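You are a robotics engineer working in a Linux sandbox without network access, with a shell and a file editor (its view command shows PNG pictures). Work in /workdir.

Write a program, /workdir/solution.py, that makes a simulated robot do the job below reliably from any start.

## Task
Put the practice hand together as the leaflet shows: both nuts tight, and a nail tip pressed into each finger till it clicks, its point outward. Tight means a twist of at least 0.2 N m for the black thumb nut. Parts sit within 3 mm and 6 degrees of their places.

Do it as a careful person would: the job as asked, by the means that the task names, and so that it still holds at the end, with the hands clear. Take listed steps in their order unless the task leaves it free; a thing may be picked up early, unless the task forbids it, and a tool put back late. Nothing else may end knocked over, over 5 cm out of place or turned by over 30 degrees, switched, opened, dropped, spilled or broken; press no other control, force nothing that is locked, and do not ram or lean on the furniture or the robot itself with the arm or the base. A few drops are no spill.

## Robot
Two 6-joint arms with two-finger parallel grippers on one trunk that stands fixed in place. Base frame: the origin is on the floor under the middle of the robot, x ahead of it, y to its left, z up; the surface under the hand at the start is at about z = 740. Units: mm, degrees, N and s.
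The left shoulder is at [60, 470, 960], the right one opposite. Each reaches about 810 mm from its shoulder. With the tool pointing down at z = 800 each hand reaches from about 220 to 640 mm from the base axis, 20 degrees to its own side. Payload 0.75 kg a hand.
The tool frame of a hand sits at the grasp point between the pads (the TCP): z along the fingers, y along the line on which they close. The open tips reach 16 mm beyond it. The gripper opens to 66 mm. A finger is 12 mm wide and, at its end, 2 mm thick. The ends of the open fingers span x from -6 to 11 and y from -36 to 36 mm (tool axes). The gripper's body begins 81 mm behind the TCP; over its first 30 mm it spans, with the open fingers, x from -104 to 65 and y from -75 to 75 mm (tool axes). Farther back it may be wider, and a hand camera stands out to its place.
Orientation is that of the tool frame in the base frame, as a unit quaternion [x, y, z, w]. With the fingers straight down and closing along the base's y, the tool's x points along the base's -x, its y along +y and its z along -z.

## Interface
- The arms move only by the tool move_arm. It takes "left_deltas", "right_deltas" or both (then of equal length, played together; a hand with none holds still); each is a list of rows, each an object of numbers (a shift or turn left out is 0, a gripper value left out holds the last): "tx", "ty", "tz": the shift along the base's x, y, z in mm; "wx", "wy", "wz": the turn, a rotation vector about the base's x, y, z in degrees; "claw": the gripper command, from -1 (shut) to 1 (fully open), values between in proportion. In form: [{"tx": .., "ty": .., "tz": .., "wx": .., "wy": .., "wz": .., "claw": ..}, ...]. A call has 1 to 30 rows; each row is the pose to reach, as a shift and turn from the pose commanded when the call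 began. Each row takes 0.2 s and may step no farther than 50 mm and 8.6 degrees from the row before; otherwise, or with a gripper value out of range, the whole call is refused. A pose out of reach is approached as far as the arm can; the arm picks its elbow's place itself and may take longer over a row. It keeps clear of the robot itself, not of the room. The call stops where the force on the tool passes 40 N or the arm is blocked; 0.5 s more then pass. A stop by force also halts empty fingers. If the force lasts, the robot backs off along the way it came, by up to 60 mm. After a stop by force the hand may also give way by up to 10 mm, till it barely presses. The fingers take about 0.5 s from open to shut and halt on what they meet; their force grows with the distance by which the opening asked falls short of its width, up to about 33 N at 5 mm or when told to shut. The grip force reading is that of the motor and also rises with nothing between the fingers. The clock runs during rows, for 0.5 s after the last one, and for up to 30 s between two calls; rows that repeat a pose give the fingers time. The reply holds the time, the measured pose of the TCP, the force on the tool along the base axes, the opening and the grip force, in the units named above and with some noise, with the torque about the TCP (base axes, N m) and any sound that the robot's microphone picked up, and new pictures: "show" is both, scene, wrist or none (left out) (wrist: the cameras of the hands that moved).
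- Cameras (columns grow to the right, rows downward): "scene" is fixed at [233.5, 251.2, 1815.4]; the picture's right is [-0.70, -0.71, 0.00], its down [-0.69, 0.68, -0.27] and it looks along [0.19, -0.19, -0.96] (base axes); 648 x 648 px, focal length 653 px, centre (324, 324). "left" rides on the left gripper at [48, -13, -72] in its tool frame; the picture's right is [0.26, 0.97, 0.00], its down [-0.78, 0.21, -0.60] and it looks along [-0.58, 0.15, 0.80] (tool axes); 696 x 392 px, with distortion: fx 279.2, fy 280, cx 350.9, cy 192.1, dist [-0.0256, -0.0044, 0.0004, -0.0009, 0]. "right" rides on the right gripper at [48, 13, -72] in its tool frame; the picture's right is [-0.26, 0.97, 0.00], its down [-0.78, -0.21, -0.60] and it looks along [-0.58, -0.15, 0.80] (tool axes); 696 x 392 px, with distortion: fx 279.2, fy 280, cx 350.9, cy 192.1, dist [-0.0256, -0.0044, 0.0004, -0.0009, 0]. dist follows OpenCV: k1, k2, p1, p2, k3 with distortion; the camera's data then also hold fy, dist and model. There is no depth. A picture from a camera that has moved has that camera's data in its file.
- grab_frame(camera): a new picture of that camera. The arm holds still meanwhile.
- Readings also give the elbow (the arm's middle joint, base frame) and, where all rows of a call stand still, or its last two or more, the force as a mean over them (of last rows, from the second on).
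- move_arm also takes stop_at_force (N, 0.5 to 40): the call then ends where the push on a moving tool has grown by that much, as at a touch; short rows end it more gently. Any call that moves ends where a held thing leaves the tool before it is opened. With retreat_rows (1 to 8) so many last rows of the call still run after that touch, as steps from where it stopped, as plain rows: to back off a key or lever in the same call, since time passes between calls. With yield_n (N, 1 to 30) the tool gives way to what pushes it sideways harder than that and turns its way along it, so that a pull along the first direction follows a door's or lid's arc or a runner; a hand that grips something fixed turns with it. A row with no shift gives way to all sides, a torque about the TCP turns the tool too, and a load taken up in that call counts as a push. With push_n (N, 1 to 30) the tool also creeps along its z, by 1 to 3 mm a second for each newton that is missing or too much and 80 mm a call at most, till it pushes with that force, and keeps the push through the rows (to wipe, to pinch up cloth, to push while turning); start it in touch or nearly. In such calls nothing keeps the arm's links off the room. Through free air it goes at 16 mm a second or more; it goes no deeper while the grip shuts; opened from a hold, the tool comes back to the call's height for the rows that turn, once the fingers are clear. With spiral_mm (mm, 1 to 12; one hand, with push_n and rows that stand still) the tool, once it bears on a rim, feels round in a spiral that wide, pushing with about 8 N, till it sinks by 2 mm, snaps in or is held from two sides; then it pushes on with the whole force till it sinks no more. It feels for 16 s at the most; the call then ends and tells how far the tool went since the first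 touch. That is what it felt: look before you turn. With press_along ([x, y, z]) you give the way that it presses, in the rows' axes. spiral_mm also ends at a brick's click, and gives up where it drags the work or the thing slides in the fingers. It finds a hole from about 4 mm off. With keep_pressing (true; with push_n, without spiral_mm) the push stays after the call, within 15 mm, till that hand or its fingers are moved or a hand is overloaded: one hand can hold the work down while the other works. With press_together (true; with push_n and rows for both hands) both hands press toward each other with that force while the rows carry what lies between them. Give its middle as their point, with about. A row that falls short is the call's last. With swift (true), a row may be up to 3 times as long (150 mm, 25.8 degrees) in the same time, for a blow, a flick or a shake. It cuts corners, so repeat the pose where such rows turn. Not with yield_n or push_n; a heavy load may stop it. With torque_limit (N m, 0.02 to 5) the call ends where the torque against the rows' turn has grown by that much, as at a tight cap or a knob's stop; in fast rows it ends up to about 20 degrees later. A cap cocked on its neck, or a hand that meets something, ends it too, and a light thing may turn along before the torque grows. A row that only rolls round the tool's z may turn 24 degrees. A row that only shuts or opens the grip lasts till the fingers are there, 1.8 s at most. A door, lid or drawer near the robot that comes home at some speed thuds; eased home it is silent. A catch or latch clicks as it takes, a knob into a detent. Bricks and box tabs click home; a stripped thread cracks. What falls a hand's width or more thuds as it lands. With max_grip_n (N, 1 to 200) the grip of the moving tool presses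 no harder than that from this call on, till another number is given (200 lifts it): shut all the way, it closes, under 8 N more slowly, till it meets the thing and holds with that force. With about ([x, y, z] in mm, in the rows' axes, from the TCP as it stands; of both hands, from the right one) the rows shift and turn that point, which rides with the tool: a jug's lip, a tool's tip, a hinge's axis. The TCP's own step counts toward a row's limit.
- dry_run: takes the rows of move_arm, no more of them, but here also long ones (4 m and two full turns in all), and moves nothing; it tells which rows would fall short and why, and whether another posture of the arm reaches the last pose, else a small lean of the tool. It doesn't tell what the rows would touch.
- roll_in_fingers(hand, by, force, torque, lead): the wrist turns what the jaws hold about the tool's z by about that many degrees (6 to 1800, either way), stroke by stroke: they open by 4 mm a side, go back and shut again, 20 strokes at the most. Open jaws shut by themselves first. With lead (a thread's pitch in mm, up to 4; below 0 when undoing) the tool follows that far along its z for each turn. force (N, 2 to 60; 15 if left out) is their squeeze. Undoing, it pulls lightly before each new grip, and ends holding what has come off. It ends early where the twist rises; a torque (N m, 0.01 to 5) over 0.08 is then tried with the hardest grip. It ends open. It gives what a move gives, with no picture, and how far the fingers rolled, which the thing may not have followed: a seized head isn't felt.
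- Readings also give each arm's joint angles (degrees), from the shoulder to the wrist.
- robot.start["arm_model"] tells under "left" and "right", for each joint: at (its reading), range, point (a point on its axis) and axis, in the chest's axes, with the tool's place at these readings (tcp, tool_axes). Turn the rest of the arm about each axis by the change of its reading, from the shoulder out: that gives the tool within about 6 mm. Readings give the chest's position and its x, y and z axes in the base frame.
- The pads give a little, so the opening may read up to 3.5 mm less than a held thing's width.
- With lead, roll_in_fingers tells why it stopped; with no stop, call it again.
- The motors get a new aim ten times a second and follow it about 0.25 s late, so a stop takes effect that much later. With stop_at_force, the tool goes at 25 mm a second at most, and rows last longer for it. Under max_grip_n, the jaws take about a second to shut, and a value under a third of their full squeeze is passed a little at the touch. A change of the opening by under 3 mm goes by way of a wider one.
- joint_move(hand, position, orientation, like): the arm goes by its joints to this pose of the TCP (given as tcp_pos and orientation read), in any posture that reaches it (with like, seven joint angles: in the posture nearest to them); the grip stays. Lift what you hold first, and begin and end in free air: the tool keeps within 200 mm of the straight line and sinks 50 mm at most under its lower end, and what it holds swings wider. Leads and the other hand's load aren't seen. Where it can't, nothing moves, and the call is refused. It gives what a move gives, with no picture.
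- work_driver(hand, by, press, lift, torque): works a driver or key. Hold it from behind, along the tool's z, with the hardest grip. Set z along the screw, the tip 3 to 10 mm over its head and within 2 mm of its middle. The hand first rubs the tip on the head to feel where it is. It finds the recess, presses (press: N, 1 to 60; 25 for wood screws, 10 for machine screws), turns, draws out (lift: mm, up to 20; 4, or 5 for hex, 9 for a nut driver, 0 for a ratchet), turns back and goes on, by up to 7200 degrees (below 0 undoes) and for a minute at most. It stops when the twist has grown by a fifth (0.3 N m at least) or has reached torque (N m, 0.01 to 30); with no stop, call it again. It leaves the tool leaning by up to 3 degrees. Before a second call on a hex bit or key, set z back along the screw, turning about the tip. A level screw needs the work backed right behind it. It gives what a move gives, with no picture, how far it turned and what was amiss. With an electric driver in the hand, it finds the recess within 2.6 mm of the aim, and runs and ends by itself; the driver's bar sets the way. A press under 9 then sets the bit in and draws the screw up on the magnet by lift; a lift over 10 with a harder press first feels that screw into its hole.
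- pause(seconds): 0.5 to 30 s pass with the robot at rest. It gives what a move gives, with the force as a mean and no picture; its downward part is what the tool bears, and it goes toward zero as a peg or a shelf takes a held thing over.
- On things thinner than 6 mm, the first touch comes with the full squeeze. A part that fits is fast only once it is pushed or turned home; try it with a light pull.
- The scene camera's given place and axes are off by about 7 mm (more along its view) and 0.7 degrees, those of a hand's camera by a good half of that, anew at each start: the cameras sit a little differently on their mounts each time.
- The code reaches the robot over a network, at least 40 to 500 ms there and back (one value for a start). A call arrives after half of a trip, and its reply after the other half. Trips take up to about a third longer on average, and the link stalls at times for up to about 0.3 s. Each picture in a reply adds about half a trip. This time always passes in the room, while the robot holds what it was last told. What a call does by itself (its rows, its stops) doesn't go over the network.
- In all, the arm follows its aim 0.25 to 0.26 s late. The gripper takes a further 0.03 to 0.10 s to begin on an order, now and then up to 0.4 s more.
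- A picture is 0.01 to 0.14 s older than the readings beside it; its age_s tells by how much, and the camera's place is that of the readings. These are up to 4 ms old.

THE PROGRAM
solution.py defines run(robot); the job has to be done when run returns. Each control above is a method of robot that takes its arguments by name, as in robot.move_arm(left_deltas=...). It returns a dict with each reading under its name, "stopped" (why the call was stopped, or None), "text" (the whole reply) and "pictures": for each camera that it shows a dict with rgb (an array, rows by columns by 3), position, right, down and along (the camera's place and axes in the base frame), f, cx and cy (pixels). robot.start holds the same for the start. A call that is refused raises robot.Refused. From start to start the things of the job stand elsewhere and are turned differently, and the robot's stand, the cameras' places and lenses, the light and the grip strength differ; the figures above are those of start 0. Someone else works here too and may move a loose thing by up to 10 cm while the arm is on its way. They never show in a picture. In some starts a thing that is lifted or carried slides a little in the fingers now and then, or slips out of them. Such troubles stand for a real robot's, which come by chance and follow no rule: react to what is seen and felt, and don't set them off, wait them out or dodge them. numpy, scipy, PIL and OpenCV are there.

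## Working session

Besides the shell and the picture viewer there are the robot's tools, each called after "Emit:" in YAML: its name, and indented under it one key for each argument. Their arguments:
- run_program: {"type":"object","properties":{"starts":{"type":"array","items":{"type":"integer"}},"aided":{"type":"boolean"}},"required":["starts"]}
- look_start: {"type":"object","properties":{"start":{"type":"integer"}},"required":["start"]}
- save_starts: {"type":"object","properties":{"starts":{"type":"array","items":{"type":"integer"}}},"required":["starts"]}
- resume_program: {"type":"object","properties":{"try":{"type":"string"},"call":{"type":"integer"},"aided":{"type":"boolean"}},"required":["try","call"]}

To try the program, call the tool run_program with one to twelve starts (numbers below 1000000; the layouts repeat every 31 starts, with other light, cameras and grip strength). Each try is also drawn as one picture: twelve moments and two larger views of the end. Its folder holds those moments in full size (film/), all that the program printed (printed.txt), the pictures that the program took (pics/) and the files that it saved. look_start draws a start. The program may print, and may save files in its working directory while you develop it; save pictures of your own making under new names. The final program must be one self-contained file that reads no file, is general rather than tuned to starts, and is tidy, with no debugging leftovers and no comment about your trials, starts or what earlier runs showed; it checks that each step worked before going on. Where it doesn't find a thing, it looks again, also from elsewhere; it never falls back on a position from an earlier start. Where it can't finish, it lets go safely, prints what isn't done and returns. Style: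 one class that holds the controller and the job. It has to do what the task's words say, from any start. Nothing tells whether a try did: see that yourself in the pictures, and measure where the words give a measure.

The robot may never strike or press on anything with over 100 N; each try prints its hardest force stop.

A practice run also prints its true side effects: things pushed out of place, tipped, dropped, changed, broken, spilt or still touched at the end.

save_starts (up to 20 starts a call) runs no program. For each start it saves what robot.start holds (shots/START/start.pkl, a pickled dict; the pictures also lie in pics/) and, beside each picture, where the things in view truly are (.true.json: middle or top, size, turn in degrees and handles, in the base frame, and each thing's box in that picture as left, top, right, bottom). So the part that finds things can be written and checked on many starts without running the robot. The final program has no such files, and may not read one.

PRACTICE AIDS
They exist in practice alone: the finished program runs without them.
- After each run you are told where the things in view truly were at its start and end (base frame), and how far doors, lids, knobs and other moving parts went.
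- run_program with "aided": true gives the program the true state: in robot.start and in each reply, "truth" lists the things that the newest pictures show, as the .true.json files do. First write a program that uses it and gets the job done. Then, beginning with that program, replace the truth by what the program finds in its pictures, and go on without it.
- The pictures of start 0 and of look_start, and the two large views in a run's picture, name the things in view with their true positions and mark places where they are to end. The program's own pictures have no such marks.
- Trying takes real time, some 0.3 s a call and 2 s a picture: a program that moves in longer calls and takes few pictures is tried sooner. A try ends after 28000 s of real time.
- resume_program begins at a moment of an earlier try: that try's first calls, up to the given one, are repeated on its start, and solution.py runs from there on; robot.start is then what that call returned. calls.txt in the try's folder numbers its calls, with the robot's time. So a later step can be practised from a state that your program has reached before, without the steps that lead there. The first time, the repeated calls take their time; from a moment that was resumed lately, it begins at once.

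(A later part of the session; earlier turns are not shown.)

```bash
cd /workdir && cat dev/p2_vision.py dev/p3_models.py
```

```text
# ---------------------------------------------------------------- fitting shapes to pictures

TABLE, BLUE, WHITE, SKIN, PURPLE, RED, BLACK, HOLE, STEEL, JAW = range(10)
TINTS = np.array([[170, 170, 170], [85, 115, 155], [200, 200, 200], [205, 160, 138], [105, 72, 150],
                  [165, 30, 38], [35, 35, 38], [25, 22, 22], [110, 110, 110], [18, 18, 18]], float)


def contrast_table():
    """For each pair of tints, the colour direction that tells them apart whatever the shading."""
    step = TINTS[:, None] - TINTS[None]
    grey = step.mean(axis=2, keepdims=True)
    dark = TINTS.max(axis=1) < 50
    share = np.where(dark[:, None] | dark[None], 1.0, 0.08)[..., None]
    table = unit(step - grey + share * grey + 1e-6)
    either_way = (norm(step - grey, axis=2) < 15) & (dark[:, None] == dark[None])
    table[either_way] = 3 ** -0.5
    return table, either_way


CONTRAST, EITHER_WAY = contrast_table()


def shape(*pieces):
    """A rigid body made of convex pieces, each given as (tint, corner points)."""
    planes, starts, ends, faces, owner = [], [], [], [], []
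    for index, (_, points) in enumerate(pieces):
        hull = ConvexHull(points)
        starts.append(sum(map(len, planes)))
        planes.append(np.unique(hull.equations.round(4), axis=0))
        face, slot = np.nonzero(hull.neighbors > np.arange(len(hull.neighbors))[:, None])
        pair = np.stack([hull.equations[face, :3], hull.equations[hull.neighbors[face, slot], :3]], axis=1)
        corners = np.stack([hull.simplices[face, (slot + 1) % 3], hull.simplices[face, (slot + 2) % 3]], axis=1)
        for (a, b), normals in zip(hull.points[corners], pair):
            if normals[0] @ normals[1] < 0.99999:
                cuts = np.linspace(a, b, int(norm(b - a) / 12) + 2)
                ends += zip(cuts[:-1], cuts[1:])
                faces += [normals] * (len(cuts) - 1)
                owner += [index] * (len(cuts) - 1)
    points = np.vstack([points for _, points in pieces])
    middle = (points.min(axis=0) + points.max(axis=0)) / 2
    return Record(pieces=pieces, planes=np.vstack(planes).astype(np.float32), starts=np.array(starts),
                  ends=np.array(ends), faces=np.array(faces), owner=np.array(owner),
                  tints=np.array([tint for tint, _ in pieces]), points=points,
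                  samples=np.unique(np.reshape(ends, (-1, 3)).round(), axis=0),
                  middle=middle, half=np.ptp(points, axis=0) / 2, radius=norm(points - middle, axis=1).max())


def project(view, points):
    """Pixels and depths of points given in the base frame."""
    local = (np.asarray(points, float) - view.pose[:3, 3]) @ view.pose[:3, :3]
    depth = local[..., 2]
    return local[..., :2] / np.maximum(depth, 1)[..., None] * view.focal + view.centre, depth


def rays(view, pixels):
    """Lines of sight through pixels, scaled to a depth of one."""
    plane = (np.asarray(pixels, float) - view.centre) / view.focal
    return np.concatenate([plane, np.ones_like(plane[..., :1])], axis=-1) @ view.pose[:3, :3].T


def on_level(view, pixels, height):
    sight = rays(view, pixels)
    reach = (height - view.pose[2, 3]) / np.minimum(sight[..., 2:], -1e-3)
    return view.pose[:3, 3] + sight * reach


def sample(image, pixels):
    pixels = np.asarray(pixels, np.float32)
    grid = pixels.reshape(len(pixels), -1, 2)
    return cv2.remap(image, grid, None, cv2.INTER_LINEAR).reshape(pixels.shape[:-1] + image.shape[2:])


def cast(view, pixels, bodies):
    """For each pixel: depth, body, piece and tint of the nearest of the (shape, pose) bodies."""
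    sight, eye = rays(view, pixels), view.pose[:3, 3]
    heading = unit(sight)
    depth = np.full(len(sight), np.inf)
    body, piece, tint = np.full(len(sight), -1), np.full(len(sight), -1), np.full(len(sight), TABLE)
    for index, (form, frame) in enumerate(bodies):
        offset = carry(frame, form.middle) - eye
        near = np.nonzero(offset @ offset - np.maximum(heading @ offset, 0) ** 2 < form.radius ** 2)[0]
        if not len(near):
            continue
        gap = -(form.planes[:, :3] @ carry(inverse(frame), eye) + form.planes[:, 3]).astype(np.float32)
        slope = (sight[near] @ frame[:3, :3]).astype(np.float32) @ form.planes[:, :3].T
        slope[slope == 0] = 1e-9
        reach = gap / slope
        enter = np.maximum.reduceat(np.where(slope < 0, reach, 0), form.starts, axis=1)
        leave = np.minimum.reduceat(np.where(slope > 0, reach, 1e9), form.starts, axis=1)
        enter[enter >= leave] = np.inf
        closer = enter.min(axis=1) < depth[near]
        near, first = near[closer], enter.argmin(axis=1)[closer]
        depth[near], body[near], piece[near] = enter.min(axis=1)[closer], index, first
        tint[near] = form.tints[first]
    return depth, body, piece, tint


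def outline(view, form, frame, others, count=260):
    """Points on the edges of a body that ought to show in the picture, or None."""
    eye = carry(inverse(frame), view.pose[:3, 3])
    facing = np.einsum('ijk,ik->ij', form.faces, unit(eye - form.ends[:, 0]))
    rim = (facing[:, 0] > 0) != (facing[:, 1] > 0)
    sharp = np.einsum('ij,ij->i', form.faces[:, 0], form.faces[:, 1]) < 0.3
    crease = sharp & (facing.min(axis=1) > 0) & (form.faces[:, :, 2].max(axis=1) > 0.9)
    crease &= ~np.isin(form.tints[form.owner], (HOLE, JAW, STEEL))
    corners, depth = project(view, carry(frame, form.ends))
    size = np.array(view.rgb.shape[1::-1])
    framed = ((corners > -30) & (corners < size + 30)).all(axis=(1, 2)) & (depth.min(axis=1) > 20)
    chosen = np.nonzero((rim | crease) & framed)[0]
    if not len(chosen):
        return None
    length = norm(corners[chosen, 1] - corners[chosen, 0], axis=1) + 1e-9
    total = np.cumsum(length)
    marks = np.arange(0.5, total[-1], max(2.0, total[-1] / count))
    if not len(marks):
        return None
    slot = np.searchsorted(total, marks)
    edge, part = chosen[slot], ((total[slot] - marks) / length[slot])[:, None]
    points = form.ends[edge, 0] * part + form.ends[edge, 1] * (1 - part)
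    pixels, depth = project(view, carry(frame, points))
    normal = unit(corners[edge, 1] - corners[edge, 0]) @ [[0, 1], [-1, 0]]
    faces = form.faces[edge]
    top = faces[np.arange(len(edge)), faces[:, :, 2].argmax(axis=1)]
    outward = faces.sum(axis=1) - crease[edge, None] * 2 * top
    beyond = project(view, carry(frame, points + 0.1 * outward))[0] - pixels
    normal *= np.where((beyond * normal).sum(axis=1) < 0, -1, 1)[:, None]
    found = cast(view, np.vstack([pixels - 0.4 * normal, pixels + 1.5 * normal]), [(form, frame)] + others)
    (_, far), (body, next_body), (piece, next_piece), (tint, next_tint) = (np.split(a, 2) for a in found)
    same_piece = (next_body == 0) & (next_piece == piece)
    keep = (body == 0) & (piece == form.owner[edge]) & (crease[edge] == same_piece)
    keep &= same_piece | (far > depth - 4)
    keep &= same_piece | (tint != next_tint) | (far > depth + 6)
    keep &= sample(view.clear, pixels) > 0.99
    if keep.sum() < 6:
        return None
    return Record(points=points[keep], pixels=pixels[keep], normal=normal[keep], piece=piece[keep],
                  tint=tint[keep], colour=CONTRAST[tint, next_tint][keep],
                  faint=EITHER_WAY[tint, next_tint][keep])


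def peaks(response, steps, floor):
    """Places and heights of the three best maxima of each row."""
    left, middle, right = response[:, :-2], response[:, 1:-1], response[:, 2:]
    height = np.where((middle > left) & (middle >= right) & (middle > floor), middle, 0)
    place = steps[1:-1] + 0.5 * (right - left) / np.maximum(2 * middle - left - right, 1e-6) * (steps[1] - steps[0])
    best = np.argsort(-height, axis=1)[:, :3]
    height, place = np.take_along_axis(height, best, 1), np.take_along_axis(place, best, 1)
    return np.where(height > 0, place, 1e3), height


def cross_sections(view, marks, span, sides):
    """Steps across each mark, the colours met there and whether the picture is clear there."""
    steps = np.arange(-span - 1.5, span + 1.6, 0.5)
    across = marks.pixels[:, None] + steps[:, None] * marks.normal[:, None]
    along = (marks.normal @ [[0, 1], [-1, 0]])[:, None]
    colours = sum(sample(view.rgb, across + side * along) for side in sides) / len(sides)
    return steps, colours, sample(view.clear, across) > 0.99


def find_edges(view, marks, span):
    """Looks across each mark for the colour step that belongs there."""
    steps, colours, clear = cross_sections(view, marks, span, (-1, 0, 1))
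    profile = np.einsum('ijk,ik->ij', colours, marks.colour)
    drop = profile[:, :-4] + profile[:, 1:-3] - profile[:, 3:-1] - profile[:, 4:]
    drop = np.where(marks.faint[:, None], abs(drop), drop) * clear[:, 2:-2]
    marks.offset, height = peaks(drop, steps[2:-2], 7.0)
    marks.trust = np.minimum(height / 20, 1) * (height / np.maximum(height[:, :1], 1e-6)) ** 1.5
    marks.trust *= np.where(marks.faint, 0.6, 1)[:, None]
    return marks


def equations(view, marks, frame, about, width):
    """Normal equations for the twist about a point that puts a body's marks on the edges found."""
    rows = np.arange(len(marks.points))
    points = carry(frame, marks.points)
    pixels, depth = project(view, points)
    miss = marks.offset - ((pixels - marks.pixels) * marks.normal).sum(axis=1)[:, None]
    weight = marks.trust / (1 + (miss / width) ** 2) ** 2
    best = weight.argmax(axis=1)
    marks.miss = miss[rows, best]
    plane = (pixels - view.centre) / view.focal
    pull = np.c_[marks.normal, -(marks.normal * plane).sum(axis=1)] @ view.pose[:3, :3].T
    pull *= (view.focal / np.maximum(depth, 20))[:, None]
    slopes = np.c_[pull, np.cross(points - about, pull) * RAD]
    weighted = slopes.T * weight[rows, best] * min(1, 120 / len(rows)) / max(1, width) ** 2
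    return weighted @ slopes, weighted @ marks.miss


def fit(views, form, prior, spread, others=(), spans=(10, 4, 2.5)):
    """Fits a body to pictures. `spread` is the covariance of the prior pose's twist."""
    frame, stiffness = prior, np.linalg.inv(spread)
    for span in spans:
        seen = [(view, outline(view, form, frame, list(others))) for view in views]
        seen = [(view, find_edges(view, marks, span)) for view, marks in seen if marks]
        if not seen:
            return Record(pose=prior, spread=spread, score=0.0, count=0)
        for width in span * np.array([0.9, 0.6, 0.45, 0.35]):
            terms = [equations(view, marks, frame, frame[:3, 3], width) for view, marks in seen]
            certainty, pull = map(sum, zip(*terms))
            frame = twisted(frame, np.linalg.solve(certainty + stiffness,
                                                   pull + stiffness @ twist_between(frame, prior)))
    miss, tint, faint = (np.concatenate([getattr(marks, name) for _, marks in seen])
                         for name in ('miss', 'tint', 'faint'))
    weights = np.where(faint, 0.4, 1) / np.sqrt(np.bincount(tint)[tint])
    return Record(pose=frame, spread=np.linalg.inv(certainty + stiffness), count=len(miss),
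                  score=np.average(1 / (1 + (miss / 1.2) ** 4), weights=weights))


def loose(*sigmas):
    return np.diag(np.square(sigmas, dtype=float))


def lens_maps(picture):
    """Where each pixel of the undistorted picture lies in the raw one."""
    height, width = picture['rgb'].shape[:2]
    focal, cx, cy = picture['f'], picture['cx'], picture['cy']
    raw = np.array([[focal, 0, cx], [0, picture.get('fy', focal), cy], [0, 0, 1]])
    ideal = np.array([[focal, 0, cx], [0, focal, cy], [0, 0, 1]])
    bend = np.array(picture.get('dist', np.zeros(5)), float)
    return cv2.initUndistortRectifyMap(raw, bend, None, ideal, (width, height), cv2.CV_32FC1)


def camera_pose(picture):
    left, _, right = np.linalg.svd(np.array([picture['right'], picture['down'], picture['along']], float).T)
    return pose(picture['position'], left @ right)


def white_balance(rgb):
    """Channel gains that make the table and the other greyish things grey."""
    colours = cv2.blur(rgb.astype(np.float32), (5, 5))[::4, ::4].reshape(-1, 3) + 1
    colours = colours[(colours[:, 1] > 90) & (colours.max(axis=1) < 235)]
    cast_of = np.log(colours / colours[:, 1:2])
    middle = np.array([0.05, 0, -0.1])
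    for radius in (0.2, 0.1, 0.06):
        near = norm(cast_of - middle, axis=1) < radius
        if near.any():
            middle = np.median(cast_of[near], axis=0)
    return np.exp(-middle).astype(np.float32)


def make_view(picture, maps, gains):
    raw = picture['rgb'].astype(np.float32)
    rgb = raw * (1 + (gains - 1) * np.minimum((255 - raw.min(axis=2, keepdims=True)) / 20, 1))
    red, green, blue = np.moveaxis(rgb, 2, 0)
    clipped = raw[..., 0] > 250
    red[clipped] = np.maximum(red, green * (green / (blue + 1)) ** 1.4)[clipped]
    rgb = cv2.remap(rgb, *maps, cv2.INTER_CUBIC)
    clear = np.zeros(rgb.shape[:2], np.float32)
    clear[3:-3, 3:-3] = 1
    return Record(rgb=cv2.GaussianBlur(rgb, (0, 0), 0.6), clear=clear, pose=camera_pose(picture),
                  focal=float(picture['f']), centre=np.array([picture['cx'], picture['cy']]) - 0.5)




# ---------------------------------------------------------------- the things and their places
# A part's own frame has its origin in the middle of its underside and x toward the fingertips.

TABLE_TOP, MAT_TOP = 740.0, 746.0
MAT_SIZE, GRID_SIZE, GRID_CELLS = np.array([298.0, 778.5]), np.array([277.2, 757.6]), (14, 38)
TABLE_FRONT, TABLE_BACK, TABLE_SIDE = -200, 215, 640
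PLATE_SIZE, PLATE_TOP = np.array([241.7, 179.6]), 12
STUDS, PINS, POST = [(-93, 10), (-27, 10)], [(82, -40), (82, 60)], (-2, -70)
PEGS = [(7, -36, -50), (59, -33, -15), (59, -11, -4.5), (59, 11, 5), (59, 33, 16.5)]
# Length, width and length of the white tang.
FINGERS = {'thumb': (82.5, 22, 36), 'long finger': (105.5, 19.2, 24), 'medium finger': (93.5, 18.3, 24),
           'short finger': (80.5, 16.2, 24)}


def circle(radius, x=0.0, y=0.0, sides=24):
    angles = np.arange(sides) * 2 * np.pi / sides
    return np.c_[x + radius * np.cos(angles), y + radius * np.sin(angles)]


def oblong(length, width, x=0.0, y=0.0, yaw=0.0):
    corners = np.array([[1, 1], [-1, 1], [-1, -1], [1, -1]]) * [length / 2, width / 2]
    return corners @ rz(yaw)[:2, :2].T + [x, y]


def prism(plan, *heights):
    return np.vstack([np.c_[plan, np.full(len(plan), z)] for z in heights])


def block(length, width, height, bevel):
    return np.vstack([prism(oblong(length, width), bevel, height - bevel),
                      prism(oblong(length - 2 * bevel, width - 2 * bevel), 0, height)])


def hole(plan, height):
    return HOLE, np.vstack([prism(plan, height + 0.02), np.r_[plan.mean(axis=0), height - 0.3]])


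def section(x, width, low, high):
    """A finger's cross-section: a box with well rounded corners."""
    ring = circle(1, sides=16) @ rz(11.25)[:2, :2]
    ring = np.sign(ring) * (abs(ring) / ring.max()) ** 0.62
    return np.c_[np.full(16, x), ring * [width / 2, (high - low) / 2] + [0, (high + low) / 2]]


def finger_shape(length, width, tang):
    root, tip, bed = -length / 2, length / 2, 0.93 * width
    return shape((SKIN, np.vstack([section(root + tang, width, 0, 17.8), section(tip - 24, bed, 0, 14)])),
                 (SKIN, np.vstack([section(tip - 24, bed, 0, 11.2), section(tip - 9, 0.98 * bed, 0, 11.2),
                                   section(tip - 3, 0.78 * bed, 0.4, 11.1), section(tip, 0.38 * bed, 0.8, 11.1)])),
                 (WHITE, prism(oblong(tang + 1, 13.2, root + (tang + 1) / 2), 0, 8.1)),
                 hole(oblong(12.4, 4.3, root + 10), 8.1), hole(oblong(8.2, 3.0, tip - 12.5), 11.2))


def shell_pieces(top, *levels):
    """The outline and holes that both shells share, from (height, inset) levels."""
    wrist, hand = [], []
    for z, inset in levels:
        wrist += [prism(circle(10 - inset, x, y, 12), z) for x in (-59.1, -25) for y in (-18.3, 18.3)]
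        hand += [prism(circle(10 - inset, 58.8, y, 12), z) for y in (-36.3, 36.3)]
        hand += [[(x, y - inset * np.sign(y), z) for x, y in
                  ((-31.4, 28.3), (5, 43.7), (17, 46.3), (-30.7, -28.3), (-4.6, -43.3), (5.4, -46.3))]]
    return [(SKIN, np.vstack(wrist)), (SKIN, np.vstack(hand))] + [hole(circle(3.35, x, 0, 12), top) for x in (-47, 19)]


def nail_shape():
    """The origin is where the peg leaves the shell."""
    half = np.array([[-11, 1.2], [-8.8, 5.6], [-5.8, 6.9], [1.2, 7], [7.2, 6.7], [12.2, 5.3], [16.2, 2.7], [17.8, 0.7]])
    plan = np.vstack([half, half * [1, -1]])
    return shape((RED, np.vstack([prism(plan, 0, 2.7), prism(plan * [0.7, 0.3] + [1, 0], 4)])),
                 (RED, prism(oblong(8, 3), -6, 0.5)))


def disc_shape(tint, radius, height):
    bore = circle(3.35, sides=12)
    return shape((tint, prism(circle(radius), 0, height)), hole(bore, height), (HOLE, -hole(bore, 0)[1]))


MAT = shape((BLUE, prism(oblong(*MAT_SIZE), -6, 0)))
HOLDER = shape((STEEL, prism(oblong(18.5, 10.2), -12, -0.1)))
HOLDER_PLACES = [flat(-46.8, -150 - 50 * index, 12, 180) for index in range(5)]
FORMS = {
    'rest': shape((WHITE, block(*PLATE_SIZE, PLATE_TOP, 1.7)), (PURPLE, prism(circle(13.9, *POST), 12, 39)),
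                  *[(STEEL, prism(circle(2.95, *place, 12), 12, 75)) for place in STUDS],
                  *[(STEEL, prism(circle(2.95, *place, 12), 12, 23.2)) for place in PINS]),
    'palm': shape(*shell_pieces(18.1, (0, 2.3), (2, 0), (10, 0)), (SKIN, prism(oblong(104.2, 43.2, -13, 2.6), 5, 18.1)),
                  *[(WHITE, prism(oblong(12, 4, *peg), 10, 16.8)) for peg in PEGS]),
    'dome': shape(*shell_pieces(14, (0, 0.2), (7.5, 0.2), (11, 1.7), (14, 6.7))),
    'bolster': shape((PURPLE, block(135.5, 47.9, 28, 1.4))),
    **{name: finger_shape(*size) for name, size in FINGERS.items()},
    'riser': disc_shape(WHITE, 14.05, 18),
    'nut': disc_shape(BLACK, 12.85, 13),
    'nail': nail_shape(),
}
ROUND = ('riser', 'nut')
# The sides on which each kind can lie, the right one first.
SIDES = {kind: [rx(0)] for kind in FORMS}
SIDES.update({kind: [rx(0), rx(90), rx(-90), rx(180)] for kind in FINGERS})
SIDES.update({kind: [rx(0), ry(90)] for kind in ROUND}, nail=[rx(0), ry(22), ry(-40), rx(46), rx(-46), rx(180)])
SYMMETRY = {'riser': 15, 'nut': 15, 'bolster': 180}

# The gripper in its tool frame. A jaw's y counts from the inside of its tip.
TIP = np.array([2.8, 0.0, 16.0])
BLADE = np.array([[x, y, 16] for x in (-1.9, 7.6) for y in (0.15, 2.3)] +
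                 [[x, y, -38] for x in (-21.1, 19.6) for y in (5.4, 23.5)])
JAW_BASE = np.vstack([BLADE[4:], [[x, y, z] for x, z in ((25.7, -44.4), (29, -49), (29.4, -55), (23, -70), (-36, -80))
                                  for y in (7.5, 25)]])
JAWS = [(shape((JAW, BLADE * [1, side, 1])), side) for side in (1, -1)]
JAW_BASES = [(shape((JAW, JAW_BASE * [1, side, 1])), side) for side in (1, -1)]
GRIPPER = shape((JAW, prism(oblong(169, 150, -19.5), -125, -81)), (JAW, prism(oblong(52, 72, 57), -105, -60)))


def jaw_bodies(tool, opening, pieces):
    return [(form, tool @ pose([0, side * opening / 2, 0])) for form, side in pieces]


def gripper_bodies(tool, opening):
    return jaw_bodies(tool, opening, JAWS + JAW_BASES) + [(GRIPPER, tool)]
```

```bash
cd /workdir && cat dev/p4_find.py dev/p5_plan.py
```

```text
# ---------------------------------------------------------------- finding things

VIEW_SLACK = loose(0.3, 0.3, 0.3, 0.07, 0.07, 0.07)
CELL = 1.5
MAP_CORNER = np.array([TABLE_FRONT - 20, -TABLE_SIDE])
MAP_SHAPE = (int(2 * TABLE_SIDE / CELL), int((TABLE_BACK + 70 - TABLE_FRONT) / CELL))


def colour_classes(rgb):
    """How much each pixel looks like blue, white, skin, purple and red, from 0 to 1."""
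    red, green, blue = np.moveaxis(np.log(np.maximum(rgb, 0) + np.maximum(rgb - 200, 0) ** 2 / 70 + 12), -1, 0)

    def above(value, limit):
        return np.clip(0.5 + (value - limit) / 0.08, 0, 1)

    classes = {BLUE: above(blue - red, 0.26) * above(green - red, 0.07), RED: above(red - green, 0.72),
               PURPLE: above(red - green, 0.1) * above(blue - green, 0.22) * above(blue - red, -0.1)}
    classes[RED] *= 1 - classes[PURPLE]
    classes[SKIN] = above(red - green, 0.125) * above(red - blue, 0.2) * (1 - classes[RED])
    classes[WHITE] = np.clip(1 - sum(classes.values()), 0, 1)
    return classes


def find_mat(view):
    """The pose of the middle of the mat's top, from a picture that shows most of it."""
    blue = colour_classes(view.rgb * np.float32([1.1, 1, 1]))[BLUE] * (view.rgb[..., 2] > 50)
    cells = np.stack(np.meshgrid(np.arange(-400, 400, 5), np.arange(-700, 700, 5), 0), axis=-1)[:, :, 0]
    best, guess = 0.2, None
    for yaw in range(-30, 31, 2):
        frame = flat(500, 0, MAT_TOP, yaw)
        share = cv2.blur(sample(blue, project(view, carry(frame, cells))[0]), tuple((MAT_SIZE / 5).astype(int)))
        if share.max() > best:
            best, guess = share.max(), frame @ pose(cells.reshape(-1, 3)[share.argmax()])
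    if guess is None:
        return None
    return fit([view], MAT, guess, loose(40, 40, 0.001, 0.001, 0.001, 4), spans=(25, 10, 5)).pose


def grid_marks(view, mat, span):
    """Marks on the lines printed on the mat, with the light ridges found beside them."""
    points, ways = [], []
    for axis in (0, 1):
        ticks = [np.linspace(-size / 2, size / 2, 2 * cells + 1)[int(index == axis)::2]
                 for index, (size, cells) in enumerate(zip(GRID_SIZE, GRID_CELLS))]
        points.append(np.stack(np.meshgrid(*ticks, 0), axis=-1).reshape(-1, 3))
        ways.append(np.tile(np.eye(3)[axis], (len(points[-1]), 1)))
    points, ways = np.vstack(points), np.vstack(ways)
    pixels, depth = project(view, carry(mat, points))
    steep = unit(view.pose[:3, 3] - carry(mat, points))[:, 2] > 0.6
    keep = steep & (depth > 30) & (sample(view.clear, pixels) > 0.99)
    if keep.sum() < 10:
        return None
    along = project(view, carry(mat, points + ways))[0] - pixels
    marks = Record(points=points[keep], pixels=pixels[keep], normal=unit(along[keep]) @ [[0, 1], [-1, 0]])
    steps, colours, clear = cross_sections(view, marks, span, np.linspace(-5, 5, 7))
    light = colours.mean(axis=2)
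    bare = ((colour_classes(colours)[BLUE] > 0.5) & clear).all(axis=1, keepdims=True)
    ridge = light[:, 3:-3] - (light[:, :-6] + light[:, 6:]) / 2
    marks.offset, height = peaks(ridge * bare, steps[3:-3], 1.0)
    marks.trust = np.minimum(height / 5, 1) * height / np.maximum(height[:, :1], 1e-6)
    return marks


def calibrate(arm, views, mat, span, with_grid=False):
    """Adjusts an arm's errors till its jaws and the mat lie in its pictures where they show."""
    mat_marks, jaw_marks = [], []
    for view in views:
        close = Record(**vars(view))
        close.pose, close.clear = camera_mount(arm, arm.errors), np.ones_like(view.clear)
        for form, frame in jaw_bodies(pose(), view.opening, JAWS):
            marks = outline(close, form, frame, jaw_bodies(pose(), view.opening, JAW_BASES), 100)
            if marks:
                jaw_marks.append((close, find_edges(close, marks, min(span, 4) if mat is not None else span), frame))
        place_view(view, arm)
        if mat is not None:
            marks = outline(view, MAT, mat, [])
            lines = with_grid and grid_marks(view, mat, span)
            mat_marks += [(view, found) for found in (marks and find_edges(view, marks, span), lines) if found]
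    for width in span * np.array([0.9, 0.6, 0.45, 0.35]):
        terms = []
        for view, marks, frame in jaw_marks:
            view.pose = camera_mount(arm, arm.errors)
            slopes = np.eye(len(arm.errors))[MOUNT]
            terms.append((slopes, len(jaw_marks) * loose(0.2, 0.2, 0.2, 0.2, 0.2, 0.2),
                          *equations(view, marks, frame, view.pose[:3, 3], width if mat is None else 1.2)))
        for view, marks in mat_marks:
            view.pose, slopes = camera_slopes(arm, arm.errors, view.joints)
            terms.append((slopes, VIEW_SLACK, *equations(view, marks, mat, view.pose[:3, 3], width)))
        certainty = np.diag(ERROR_SIGMAS ** -2)
        pull = -certainty @ arm.errors
        for slopes, slack, own_certainty, own_pull in terms:
            damped = slopes.T @ np.linalg.inv(np.eye(6) + own_certainty @ slack)
            certainty, pull = certainty + damped @ own_certainty @ slopes, pull - damped @ own_pull
        arm.errors += np.linalg.solve(certainty, pull)
    return np.mean([np.mean(abs(marks.miss[marks.trust[:, 0] > 0.5]) < 1.5) for _, marks in mat_marks
                    if marks.trust.max() > 0.5] or 0)


def place_view(view, arm):
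    """Gives a hand camera's picture its true pose, and blanks the jaws in it."""
    view.tool = true_tool(arm.shoulder, arm.errors, view.joints)
    view.pose = view.tool @ camera_mount(arm, arm.errors)
    covered = np.ones(view.clear.shape, np.uint8)
    covered[1:-1, 1:-1] = 0
    for form, frame in jaw_bodies(view.tool, view.opening, JAWS + JAW_BASES):
        corners = project(view, carry(frame, form.points))[0]
        cv2.fillConvexPoly(covered, cv2.convexHull(corners.round().astype(np.int32)), 1)
    view.clear = 1 - cv2.dilate(covered, np.ones((7, 7), np.uint8)).astype(np.float32)


def ground_under(slabs, points):
    """Height under each point of the table or of the (pose of the top, size) slabs that lie on it."""
    heights = np.full(points.shape[:-1], TABLE_TOP)
    for top, size in slabs:
        heights[(abs(carry(inverse(top), points)[..., :2]) < size / 2).all(axis=-1)] = top[2, 3]
    return heights


def colour_maps(views, slabs, height):
    """The table from above, as a map for each tint: 1 where it shows, -1 where it doesn't, 0 unseen."""
    mat = slabs[0][0]
    cells = np.stack(np.meshgrid(*map(np.arange, MAP_SHAPE[::-1])), axis=-1) * CELL + MAP_CORNER
    points = carry(mat, np.dstack([cells, np.zeros(MAP_SHAPE)]))
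    points[..., 2] = cv2.blur(ground_under(slabs, points), (15, 15)) + height
    maps, total = {}, np.full(MAP_SHAPE, 1e-12, np.float32)
    for view in views:
        pixels, depth = project(view, points)
        sight = points - view.pose[:3, 3]
        floor = cells[..., 0] - sight @ mat[:3, 0] * height / sight[..., 2] < TABLE_FRONT
        seen = (sample(view.clear, pixels) > 0.99) & (depth > 30)
        weight = (seen * (-sight[..., 2] / norm(sight, axis=2)) ** 16 * (200 / sight[..., 2]) ** 4).astype(np.float32)
        rgb = sample(view.rgb, pixels)
        classes = colour_classes(rgb)
        classes[SKIN] *= ~floor
        light = rgb.max(axis=2) + 5
        for tint, size, limit in ((HOLE, 7, 0.25), (BLACK, 27, 0.3)):
            around = cv2.morphologyEx(light, cv2.MORPH_CLOSE, np.ones((size, size), np.uint8))
            classes[tint] = np.clip((1 - light / around - limit) / 0.2, 0, 1)
        classes[BLACK] *= 1 - classes[BLUE] - classes[PURPLE] - classes[RED]
        classes[WHITE] *= 1 - classes[BLACK]
        for tint, share in classes.items():
            maps[tint] = maps.get(tint, 0) + weight * (2 * share - 1)
        total += weight
    return {tint: (votes / total).astype(np.float32) for tint, votes in maps.items()}


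def stencils(form, axes, cell):
    """Weights over a body seen from above, for each tint. They sum to one on a perfect match."""
    half = int((norm(form.points @ axes[:2].T, axis=1).max() + 9) / cell)
    canvas = np.zeros((2 * half + 1, 2 * half + 1), np.uint8)
    for tint, points in sorted(form.pieces, key=lambda piece: (piece[1] @ axes[2]).max()):
        corners = ((points @ axes[:2].T / cell + half) * 16).round().astype(np.int32)
        cv2.fillConvexPoly(canvas, cv2.convexHull(corners), int(tint), shift=4)
    masks = {tint: canvas == tint for tint in set(form.tints) - {STEEL}}
    weights = {tint: mask / np.sqrt(mask.sum()) for tint, mask in masks.items() if mask.any()}
    ring = (cv2.dilate(canvas, np.ones((7, 7), np.uint8)) > 0) & (canvas == 0)
    if set(weights) != {WHITE, HOLE}:
        weights[form.tints[0]] -= ring / np.sqrt(ring.sum())
    total = sum(abs(weight).sum() for weight in weights.values())
    return {tint: (weight / total).astype(np.float32) for tint, weight in weights.items()}


def likely_places(maps, mat, kind, side, count):
    """The poses on the table at which a kind of thing, turned onto one side, matches the colour maps best."""
    form = FORMS[kind]
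    coarse = 1 + int(form.radius / 65)
    maps = {tint: np.ascontiguousarray(cv2.blur(maps[tint], (coarse | 1,) * 2)[::coarse, ::coarse])
            for tint in set(form.tints) - {STEEL}}
    best, heading = 0, 0
    for yaw in range(0, 360, 360 if kind in ROUND and side[2, 2] > 0.9 else 6 if form.radius > 25 else 15):
        score = sum(cv2.filter2D(maps[tint], -1, weights, borderType=cv2.BORDER_CONSTANT)
                    for tint, weights in stencils(form, rz(yaw) @ side, CELL * coarse).items())
        best, heading = np.maximum(best, score), np.where(score > best, yaw, heading)
    places = []
    while len(places) < count and best.max() > 0.4:
        row, column = np.unravel_index(best.argmax(), best.shape)
        spot = np.array([column, row]) * CELL * coarse + MAP_CORNER
        places.append(mat @ pose([*spot, 0], rz(heading[row, column]) @ side))
        cv2.circle(best, (int(column), int(row)), 13, 0, -1)
    return places


def lying_poses(form, slabs, frame):
    """The ways in which a body may lie here, flat or tipped over a slab's edge, each with its spread."""
    points = carry(frame, form.points)
    grounds = np.unique(ground_under(slabs, points))
    rocking = 0.3 if tilt_of(frame) < 5 else 8
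    ways = [(shifted(frame, UP * (ground - points[:, 2].min())), loose(6, 6, 0.5, rocking, rocking, 6))
            for ground in grounds[[0, -1]]]
    if len(grounds) == 1:
        return ways[:1]
    top, size = next(slab for slab in slabs if slab[0][2, 3] == grounds[-1])
    middle, drop = carry(frame, form.middle), np.ptp(grounds)
    local = carry(inverse(top), middle)[:2]
    axis = np.argmax(abs(local) - size / 2)
    outward = top[:3, axis] * np.sign(local[axis])
    overhang = abs(local[axis]) - size[axis] / 2
    extent = ((points - middle) @ outward).max()
    ways = [way for way, possible in zip(ways, (overhang > extent - 6, overhang < 0.2 * extent + 4)) if possible]
    for lying in {max(extent + overhang + change, 1.5 * drop) for change in ((-6, 0) if extent < 25 else (0,))}:
        if lying > 0.6 * extent:
            axes = turn(np.cross(UP, outward) * np.arcsin(drop / lying) / RAD)
            tipped = pose(middle, axes) @ shifted(frame, -middle)
            lowest = carry(tipped, form.points)[:, 2].min()
            ways.append((shifted(tipped, UP * (grounds[0] - lowest)), loose(6, 6, 1.2, 6, 6, 6)))
    return ways


def best_views(views, form, frame, count):
    """The pictures that show a body best."""
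    def worth(view):
        pixels, depth = project(view, carry(frame, form.points))
        shown = ((sample(view.clear, pixels) > 0.99) & (depth > 20)).mean()
        sight = view.pose[:3, 3] - frame[:3, 3]
        return shown ** 2 * sight[2] / norm(sight) ** 2

    return [view for view in sorted(views, key=worth, reverse=True)[:count] if worth(view) > 0]


def gap(first, second, enough=25.0):
    """About how far apart two (shape, pose) bodies are; below zero if they overlap."""
    apart = norm(carry(first[1], first[0].middle) - carry(second[1], second[0].middle))
    if apart > first[0].radius + second[0].radius + enough:
        return enough
    least = enough
    for (form, frame), (other, other_frame) in ((first, second), (second, first)):
        points = carry(inverse(other_frame) @ frame, form.samples)
        points = points[(abs(points - other.middle) < other.half + least).all(axis=1)]
        if len(points):
            heights = points @ other.planes[:, :3].T + other.planes[:, 3]
            least = min(least, np.maximum.reduceat(heights, other.starts, axis=1).min())
    return least


# ---------------------------------------------------------------- the leaflet's steps and the grips

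def leaflet_steps():
    """Each step seats a part on the rest or on an earlier step's part, from `entry` mm above its seat.

    `mouth` is the point of the part that has to meet its mate. It slides on till it is `stop` mm above its seat.
    """
    def step(name, kind, seat, entry, base=None, mouth=0.0, stop=0.0):
        return Record(name=name, kind=kind, seat=seat, entry=entry, base=base, mouth=np.array([mouth, 0, 0]),
                      stop=stop, part=None)

    risers = [step(f'{name} riser', 'riser', flat(*stud, 12), 63.5) for name, stud in zip(('rear', 'front'), STUDS)]
    bolster = step('bolster', 'bolster', flat(82, 10, 12, 90), 11.5)
    palm = step('palm shell', 'palm', flat(-46, 10, 30), 45.5, mouth=-14)
    dome = step('domed shell', 'dome', flat(-46, 10, 48), 27.5, mouth=-14)
    nuts = [step(f'{name} nut', 'nut', flat(*stud, 62), 13.5, stop=8) for name, stud in zip(('rear', 'front'), STUDS)]
    fingers, nails = [], []
    for (x, y, yaw), name, kind in zip(
            PEGS, ('thumb', 'index finger', 'middle finger', 'ring finger', 'little finger'),
            ('thumb', 'medium finger', 'long finger', 'medium finger', 'short finger')):
        half = FINGERS[kind][0] / 2
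        fingers.append(step(name, kind, flat(x, y, 10, yaw) @ flat(half - 10, 0, 0), 7.5, palm, mouth=10 - half))
        nails.append(step(f'nail of the {name}', 'nail', flat(half - 12.5, 0, 11.2), 6, fingers[-1], stop=2))
    return risers + [bolster, palm] + fingers + [dome] + nuts + nails


# Where the jaws' tips may pinch a part: point, direction along the jaws, width, and cost.
PINCHES = {
    'riser': [((0, 0, 8), yaw, 28, 0) for yaw in range(0, 180, 15)],
    'nut': [((0, 0, 6), yaw, 25.5, 0) for yaw in range(0, 180, 15)],
    'bolster': [((x, 0, 14), 0, 48, abs(x) / 40) for x in (0, -22, 22, -45, 45)],
    'palm': [((-40, 0, 5.5), 0, 56.5, 0), ((-52, 0, 5.5), 0, 56.5, 0.6), ((0, 2.6, 14), 0, 43.2, 0.6),
             ((25, 2.6, 14), 0, 43.2, 1)],
    'dome': [((-40, 0, 5), 0, 56.5, 0), ((-52, 0, 5), 0, 56.5, 0.6)],
    **{kind: [((10 - length / 2, 0, 3.5), 0, 13.2, 0), ((6 - length / 2, 0, 3.5), 0, 13.2, 0.4),
              ((tang + 10 - length / 2, 0, 7.5), 0, width, 0.3), ((length / 2 - 32, 0, 7), 0, width, 0.4)]
       for kind, (length, width, tang) in FINGERS.items()},
    'nail': [((-0.5, 0, 0.5), 0, 14, 0)],
}


@lru_cache(None)
def grips_for(kind):
    """All grips on an upright part: tool poses in its frame, widths, costs, and further costs at its seat."""
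    leans = (0, -10, 10, -18, 18) + (() if kind == 'nail' else (-25, 25, -31, 31, -37, 37, 43))
    cants = (0, -9, 9, -18, 18, -27, 27) if kind in FINGERS else (0, -9, 9, -16, 16) if kind == 'bolster' else (0,)
    rows = []
    for point, yaw, width, cost in PINCHES[kind]:
        overhang = abs(point[0] + FINGERS[kind][0] / 2 - 10) / 12 if kind in FINGERS else 0
        rows += [(pose(point, tool_axes(yaw + flip, lean, cant)) @ pose(-TIP), width,
                  cost + (lean / (15 if kind == 'nail' else 28)) ** 2 + abs(cant) / 6,
                  OUT_OF_REACH if cant else overhang)
                 for flip in (0, 180) for lean in leans for cant in cants if width > 14 or not cant]
    floor = FORMS[kind].points[:, 2].min()
    rows = [row for row in rows if all(
        carry(frame, form.points)[:, 2].min() > floor and gap((form, frame), (FORMS[kind], pose()), 0) > -0.3
        for form, frame in gripper_bodies(row[0], row[1] + 1))]
    return Record(**dict(zip(('tools', 'widths', 'costs', 'seating'), map(np.array, zip(*rows)))))


def turns_of(kind):
    """The turns that leave a part looking the same."""
    return np.array([flat(0, 0, 0, yaw) for yaw in range(0, 360, SYMMETRY.get(kind, 360))])


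SPOTS = np.array([flat(x, y, 0, yaw) for x in range(-125, 126, 25) for y in range(-350, 351, 25)
                  for yaw in range(0, 360, 30)])

# Where an arm looks first: point on its half of the mat, distance, heading of the camera, opening of the jaws.
SURVEY = [(-120, 440, 300, 0, 66), (-150, 340, 280, -20, 20), (-70, 200, 290, -40, 66), (-70, 90, 280, -130, 20),
          (-160, 100, 310, -190, 20), (90, 0, 310, -190, 20), (170, 40, 310, -190, 20), (100, 220, 290, -50, 20),
          (50, 360, 290, -120, 20), (0, 510, 310, -110, 20), (130, 470, 310, -180, 20), (230, 350, 290, -190, 66)]
```

```bash
cd /workdir && cat dev/p6_control.py
```

```text
# ---------------------------------------------------------------- the controller and the job

WIDE_OPEN, FIRM_GRIP = 66, 60
RELAY_COST = 3


class HandBuilder:
    """Drives the robot through the leaflet's steps."""

    def __init__(self, robot):
        self.robot = robot
        self.arms = [self.new_arm(hand) for hand in HANDS]
        self.steps = leaflet_steps()
        self.things, self.hunches = [], []
        self.mat = self.rest = self.reply = self.last_seen = None
        self.dice = np.random.default_rng(0)
        self.note(robot.start)

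    # ------------------------------------------------------------ moving

    def new_arm(self, hand):
        start = self.robot.start
        picture = start['pictures'][hand]
        return Record(name=hand, shoulder=np.add(start['chest position'], start['arm_model'][hand]['point'][1]),
                      ways=np.zeros(6), trims=np.zeros((2, 6)), errors=np.zeros(len(ERROR_SIGMAS)),
                      mount=inverse(self.read_pose(start, hand)) @ camera_pose(picture), maps=lens_maps(picture),
                      gains=white_balance(picture['rgb']), aim=None, held=None, parked=False)

    @staticmethod
    def read_pose(reply, hand):
        return pose(reply[hand + '_tcp_pos'], Rotation.from_quat(reply[hand + '_orientation']).as_matrix())

    def note(self, reply):
        self.reply = reply
        for arm in self.arms:
            arm.read = self.read_pose(reply, arm.name)
            joints = np.delete(reply[arm.name + '_joint angles'], 2)
            joints[[0, 3, 5]] *= -SIDE[arm.name]
            arm.joints = best_joints(arm.shoulder, arm.read, joints)
            arm.tool = true_tool(arm.shoulder, arm.errors, arm.joints)
            arm.width = reply[arm.name + '_gripper_width']
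            arm.force = np.array(reply[arm.name + '_force'])
            if arm.held:
                arm.held.pose = arm.tool @ arm.held.local

    def call(self, control, **arguments):
        self.note(getattr(self.robot, control)(**arguments))
        stopped = self.reply['stopped']
        for arm in self.arms:
            if stopped:
                arm.aim = None
        for arm in self.arms:
            if arm.held and ('left the tool' in (stopped or '') or arm.width < arm.held.width / 2):
                thing, arm.held = arm.held, None
                self.lose(thing, 'slipped out of the jaws')
        if stopped:
            raise RuntimeError(stopped)

    def aim_of(self, arm):
        """The commanded pose. Where it isn't known, the present pose is commanded outright."""
        if arm.aim is None:
            arm.aim = chain(arm.shoulder, self.lead(arm, arm.joints, 0))[0]
            self.call('joint_move', hand=arm.name, position=arm.aim[:3, 3].tolist(),
                      orientation=Rotation.from_matrix(arm.aim[:3, :3]).as_quat().tolist(),
                      like=self.reply[arm.name + '_joint angles'])
        return arm.aim

    def play(self, arm, aims, opening=None, **options):
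        """Commands a series of poses."""
        queue = [self.aim_of(arm)]
        for aim in aims:
            last, step = queue[-1], twist_between(queue[-1], aim)
            count = int(max(norm(step[:3]) / 49, norm(step[3:]) / 8.5)) + 1
            queue += [twisted(last, step * (index + 1) / count) for index in range(count)]
        for first in range(1, len(queue), 30):
            batch = queue[first:first + 30]
            rows = [dict(zip(('tx', 'ty', 'tz', 'wx', 'wy', 'wz'), twist_between(arm.aim, aim).round(5).tolist()))
                    for aim in batch]
            if opening is not None:
                rows[0]['claw'] = float(np.clip(2 * opening / WIDE_OPEN - 1, -1, 1))
            arm.aim = batch[-1]
            self.call('move_arm', **{arm.name + '_deltas': rows}, **options)

    def send(self, arm, joint_aims, **options):
        self.play(arm, [chain(arm.shoulder, np.clip(joints, *JOINT_RANGE.T))[0] for joints in joint_aims], **options)

    def hold(self, arm, **options):
        self.play(arm, [self.aim_of(arm)], **options)

    @staticmethod
    def lead(arm, joints, ways):
        """The aims that bring the joints to these angles, against weight and friction, as they move in `ways`."""
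        return joints + joint_lag(joints, ways) + arm.trims[0] + arm.trims[1] * ways

    def press(self, arm, force, rows=3):
        """Bears on what the tool touches with this force; none takes the load off it."""
        torques = force @ jacobian(arm.shoulder, arm.joints)[:3] / RAD / 1000
        arm.ways = np.clip(torques / 0.5, -1, 1).round()
        easy = self.lead(arm, arm.joints, arm.ways)
        self.send(arm, [easy + torques * JOINT_GIVE * (row + 1) / rows for row in range(rows)])

    def follow(self, arm, tools, **options):
        """Takes the tool through true poses."""
        aims, last = [], arm.joints
        for tool in tools:
            joints = read_joints(arm.shoulder, arm.errors, tool)
            moves = abs(joints - last) > 0.05
            arm.ways[moves] = np.sign(joints - last)[moves]
            last = np.where(moves, joints, last)
            aims.append(self.lead(arm, joints, arm.ways))
        self.send(arm, aims, **options)

    def learn_lag(self, arm):
        """After a move through free air, notes how far each joint has stayed behind its aim."""
        miss = np.clip(joints_for(arm.shoulder, arm.aim) - self.lead(arm, arm.joints, arm.ways), -0.5, 0.5)
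        arm.trims += 0.08 * np.array([miss, miss * arm.ways])

    def glide(self, arm, goal, stride=8, **options):
        self.follow(arm, steps_along(sweep(arm.shoulder, arm.tool, goal), stride), **options)

    @staticmethod
    def short_of(arm, goal, height):
        """A pose above the goal and nearer the shoulder, from which no joint has to turn back."""
        return shifted(goal, height * (UP - 0.4 * unit(wrist_centre(arm.shoulder, goal) * [1, 1, 0])))

    def inch(self, arm, shift):
        """A small shift without any turn, in which the shoulder only sinks and the elbow only opens."""
        _, axes, places = chain(arm.shoulder, arm.joints)
        slopes = np.cross(axes[:3], places[3] - places[:3]).T * RAD
        waist, _, elbow = np.linalg.solve(slopes, shift)
        elbow = min(elbow, 0)
        shoulder = max((shift[2] - slopes[2, 2] * elbow) / slopes[2, 1], 0)
        if abs(waist) > 0.025:
            slack = self.lead(arm, arm.joints, np.sign(waist))[0] - joints_for(arm.shoulder, arm.aim)[0]
            waist += slack * (slack * waist > 0)
        self.play(arm, [shifted(arm.aim, slopes @ [waist, shoulder, elbow] * share) for share in (0.6, 1)])

    def approach(self, arm, goal, point=TIP, tolerance=0.8):
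        """Comes down on a pose so that a point of the tool meets its place. Returns the shift still lacking."""
        self.glide(arm, self.short_of(arm, goal, 7), 4)
        self.learn_lag(arm)
        outward = unit(wrist_centre(arm.shoulder, goal) * [1, 1, 0])
        trace = []  #D
        for _ in range(7):
            miss = carry(goal, point) - carry(arm.tool, point)
            trace.append((miss @ rz(bearing(outward))).round(1))  #D
            if miss[2] > -0.6 and norm((miss - outward * min(miss @ outward, 0))[:2]) < tolerance:
                break
            self.inch(arm, 0.7 * miss)
        self.say('   approach', *trace, twist_between(arm.tool, goal)[3:].round(1))  #D
        return carry(goal, point) - carry(arm.tool, point)

    def clearance(self, tool, opening, load=None, ignored=()):
        """How far the gripper and its load would be from the things, the table, the wall and the leaflet."""
        moving = gripper_bodies(tool, opening) + ([(load.form, tool @ load.local)] if load else [])
        points = np.vstack([carry(frame, form.points) for form, frame in moving])
        x, y, z = carry(inverse(self.mat), points).T
        leaflet = np.maximum(195 + 0.45 * z - x, abs(y - 65) - 300)
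        least = min(25, (points[:, 2] - ground_under([(self.mat, MAT_SIZE)], points)).min(), leaflet.min(), y.min() + TABLE_SIDE)
        for body in self.bodies(load, *ignored):
            for part in moving:
                least = min(least, gap(part, body, max(least, 0)))
        return least

    def travel(self, arm, goal, opening=None):
        """Goes to a pose by the lowest way that is clear, once the other arm is out of the way."""
        for other in self.arms:
            if other is not arm and not other.parked:
                self.park(other)
        arm.parked = False
        self.swing(arm, goal, opening)

    def swing(self, arm, goal, opening=None):
        for rise in (0, 12, 25, 40, 60, 85, 120):
            level = max(arm.tool[2, 3], goal[2, 3]) + rise
            first, last = (shifted(tool, UP * (level - tool[2, 3])) for tool in (arm.tool, goal))
            across = sweep(arm.shoulder, first, last)
            if self.mat is None or all(self.clearance(tool, max(arm.width, opening or 0), arm.held) > 10
                                       for tool in steps_along(across, 18, 12)):
                break
        way = steps_along(sweep(arm.shoulder, arm.tool, first), 20) + steps_along(across, 36, 8)
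        self.follow(arm, way + steps_along(sweep(arm.shoulder, last, goal), 20) + [goal], opening=opening)
        self.learn_lag(arm)

    def park(self, arm):
        self.swing(arm, pose([300, 440 * SIDE[arm.name], 960], DOWN))
        arm.parked = True

    # ------------------------------------------------------------ seeing

    def bodies(self, *ignored):
        things = [(thing.form, thing.pose) for thing in self.things if not any(thing is other for other in ignored)]
        return things + [(HOLDER, self.mat @ place) for place in HOLDER_PLACES]

    def look(self, arm):
        self.hold(arm, show='wrist')
        view = make_view(self.reply['pictures'][arm.name], arm.maps, arm.gains)
        view.joints, view.opening = arm.joints, arm.width
        place_view(view, arm)
        return view

    def viewpoint(self, arm, point, distance, heading):
        """A tool pose from which the clear part of the picture shows a point, as steeply as the arm can."""
        sight = unit(arm.mount[:3, :3] @ [0, -0.38, 1])
        sideways = unit(np.cross(point - arm.shoulder, UP))
        for slant in range(0, 60, 8):
            for change in (0, -45, 45, -90, 90, 180):
                axes = turn(sideways * slant) @ tool_axes(heading + change, -12)
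                tool = pose(point - axes @ (sight * distance + arm.mount[:3, 3]), axes)
                if strain(arm, tool) < 1 and self.clearance(tool, WIDE_OPEN) > 24:
                    return tool
        return None

    def look_at(self, arm, point, distance, heading, opening=WIDE_OPEN):
        tool = self.viewpoint(arm, point, distance, heading)
        if tool is not None:
            self.travel(arm, tool, None if arm.held else opening)
        return self.look(arm)

    def survey(self, arm):
        """Pictures of the arm's half of the table."""
        side = SIDE[arm.name]
        return [self.look_at(arm, carry(self.mat, [x, side * y, 0]), distance, side * heading, opening)
                for x, y, distance, heading, opening in SURVEY]

    def get_bearings(self):
        """Finds the mat, calibrates both arms on it and finds all the things."""
        for arm in sorted(self.arms, key=lambda one: -SIDE[one.name] * one.tool[1, 3]):
            self.park(arm)
        for picture in (self.robot.grab_frame(camera='scene'), self.robot.start):
            scene = picture['pictures']['scene']
            if self.mat is None:
                self.mat = find_mat(make_view(scene, lens_maps(scene), white_balance(scene['rgb'])))
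        if self.mat is None:
            raise RuntimeError('the work mat is not to be seen')
        views = []
        for arm in self.arms:
            own = self.survey(arm)
            gains = white_balance(np.vstack([view.rgb[:130] for view in own]))
            arm.gains *= gains
            for view in own:
                view.rgb *= gains
            for span in (30, 12, 5):
                calibrate(arm, own, None, span)
            for span in (70, 40, 20, 10, 6, 4, 2.5):
                agreement = calibrate(arm, own, self.mat, span, with_grid=span < 7)
            self.say('calibrated', arm.name, round(agreement, 2), arm.errors)  #D
            if agreement < 0.8:
                raise RuntimeError(f'the {arm.name} camera could not be lined up with the mat')
            views += own
        self.identify(views)

    def slabs(self):
        plate = [(self.rest.pose @ pose(UP * PLATE_TOP), PLATE_SIZE)] if self.rest else []
        return [(self.mat, MAT_SIZE)] + plate

    def lacking(self, kind):
        wanted = max(1, sum(step.kind == kind for step in self.steps))
        return wanted - sum(thing.kind == kind for thing in self.things)

    def identify(self, views):
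        """Adds the things that aren't known yet and show in the pictures, the large and the plain cases first."""
        if not self.rest:
            self.admit(self.matches(views, colour_maps(views, self.slabs(), 16), 'rest', np.eye(3)), 0.6)
            self.rest = next((thing for thing in self.things if thing.kind == 'rest'), None)
        maps, found = colour_maps(views, self.slabs(), 14), []
        for kinds in (('palm', 'dome', 'bolster'), FINGERS, ('riser', 'nut', 'nail')):
            for kind in filter(self.lacking, kinds):
                found += self.matches(views, maps, kind, np.eye(3))
            self.admit(found, 0.8 if kinds is FINGERS else 0.68)
        for kind in filter(self.lacking, FORMS):
            for side in SIDES[kind][1:]:
                found += self.matches(views, maps, kind, side)
        self.admit(found, 0.62)
        self.hunches = [match.pose[:3, 3] for match in sorted(found, key=lambda match: -match.score)
                        if self.lacking(match.kind) and self.is_free(match.form, match.pose)]

    def is_free(self, form, frame):
        return all(gap((form, frame), body, 0) > -4 for body in self.bodies())

    def matches(self, views, maps, kind, side):
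        """Fits of a kind of thing at the places where the colour maps suggest it."""
        form, found, others = FORMS[kind], [], self.bodies() + [(MAT, self.mat)]
        for place in likely_places(maps, self.mat, kind, side, self.lacking(kind) + 5):
            ways = lying_poses(form, self.slabs(), place)
            if kind == 'nail':
                ways = [(self.mat @ holder, loose(1, 1, 0.5, 0.3, 0.3, 2)) for holder in HOLDER_PLACES
                        if norm((self.mat @ holder - place)[:2, 3]) < 10] or ways
            chosen = best_views(views, form, ways[0][0], 3)
            if chosen and self.is_free(form, ways[0][0]):
                best = max((fit(chosen, form, *way, others, (7, 3.5, 2.5)) for way in ways), key=lambda one: one.score)
                found.append(Record(kind=kind, form=form, step=None, **vars(best)))
        return found

    def admit(self, matches, least):
        for match in sorted(matches, key=lambda match: -match.score):
            if match.score > least and self.lacking(match.kind) and self.is_free(match.form, match.pose):
                self.things.append(match)
                self.say('found', match.kind, round(match.score, 2), self.where(match.pose))  #D

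    def lose(self, thing, how):
        self.things = [other for other in self.things if other is not thing]
        self.last_seen = thing.pose[:3, 3]
        raise RuntimeError(f'the {thing.kind} {how}')

    def track(self, view, thing, drift=(0.5, 0.5, 0.3, 0.1, 0.1, 0.3)):
        """Updates a thing's pose from a picture. Returns how well it matches, or None if it is out of view."""
        others = self.bodies(thing) + [(MAT, self.mat)]
        result = fit([view], thing.form, thing.pose, thing.spread + loose(*drift), others, (6, 3, 2))
        if result.count < 25:
            return None
        if result.score < 0.75:
            wider = fit([view], thing.form, thing.pose, thing.spread + loose(5, 5, *drift[2:5], 8), others, (20, 10, 5, 2.5))
            if wider.score > result.score + 0.1:
                result = wider
        self.say('   track', thing.kind, round(result.score, 2), result.count, twist_between(thing.pose, result.pose), np.sqrt(np.diag(result.spread)))  #D
        if result.score > 0.5:
            if thing.kind in ROUND:
                result.pose = result.pose @ flat(0, 0, 0, yaw_of(inverse(result.pose) @ thing.pose))
            change = result.pose @ inverse(thing.pose)
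            for rider in self.things:
                if rider is thing or thing is self.rest and rider.step:
                    rider.pose = change @ rider.pose
            thing.spread = result.spread
        return result.score

    def track_held(self, view, arm):
        """Updates how the held part sits in the jaws."""
        thing = arm.held
        restate = lever(thing.pose[:3, 3] - carry(arm.tool, TIP)) @ both(arm.tool)
        thing.spread = restate @ loose(0.7, 0.3, 0.5, 1.5, 2, 1.5) @ restate.T
        score = self.track(view, thing, (0.1,) * 6)
        thing.local = inverse(arm.tool) @ thing.pose
        return score
```

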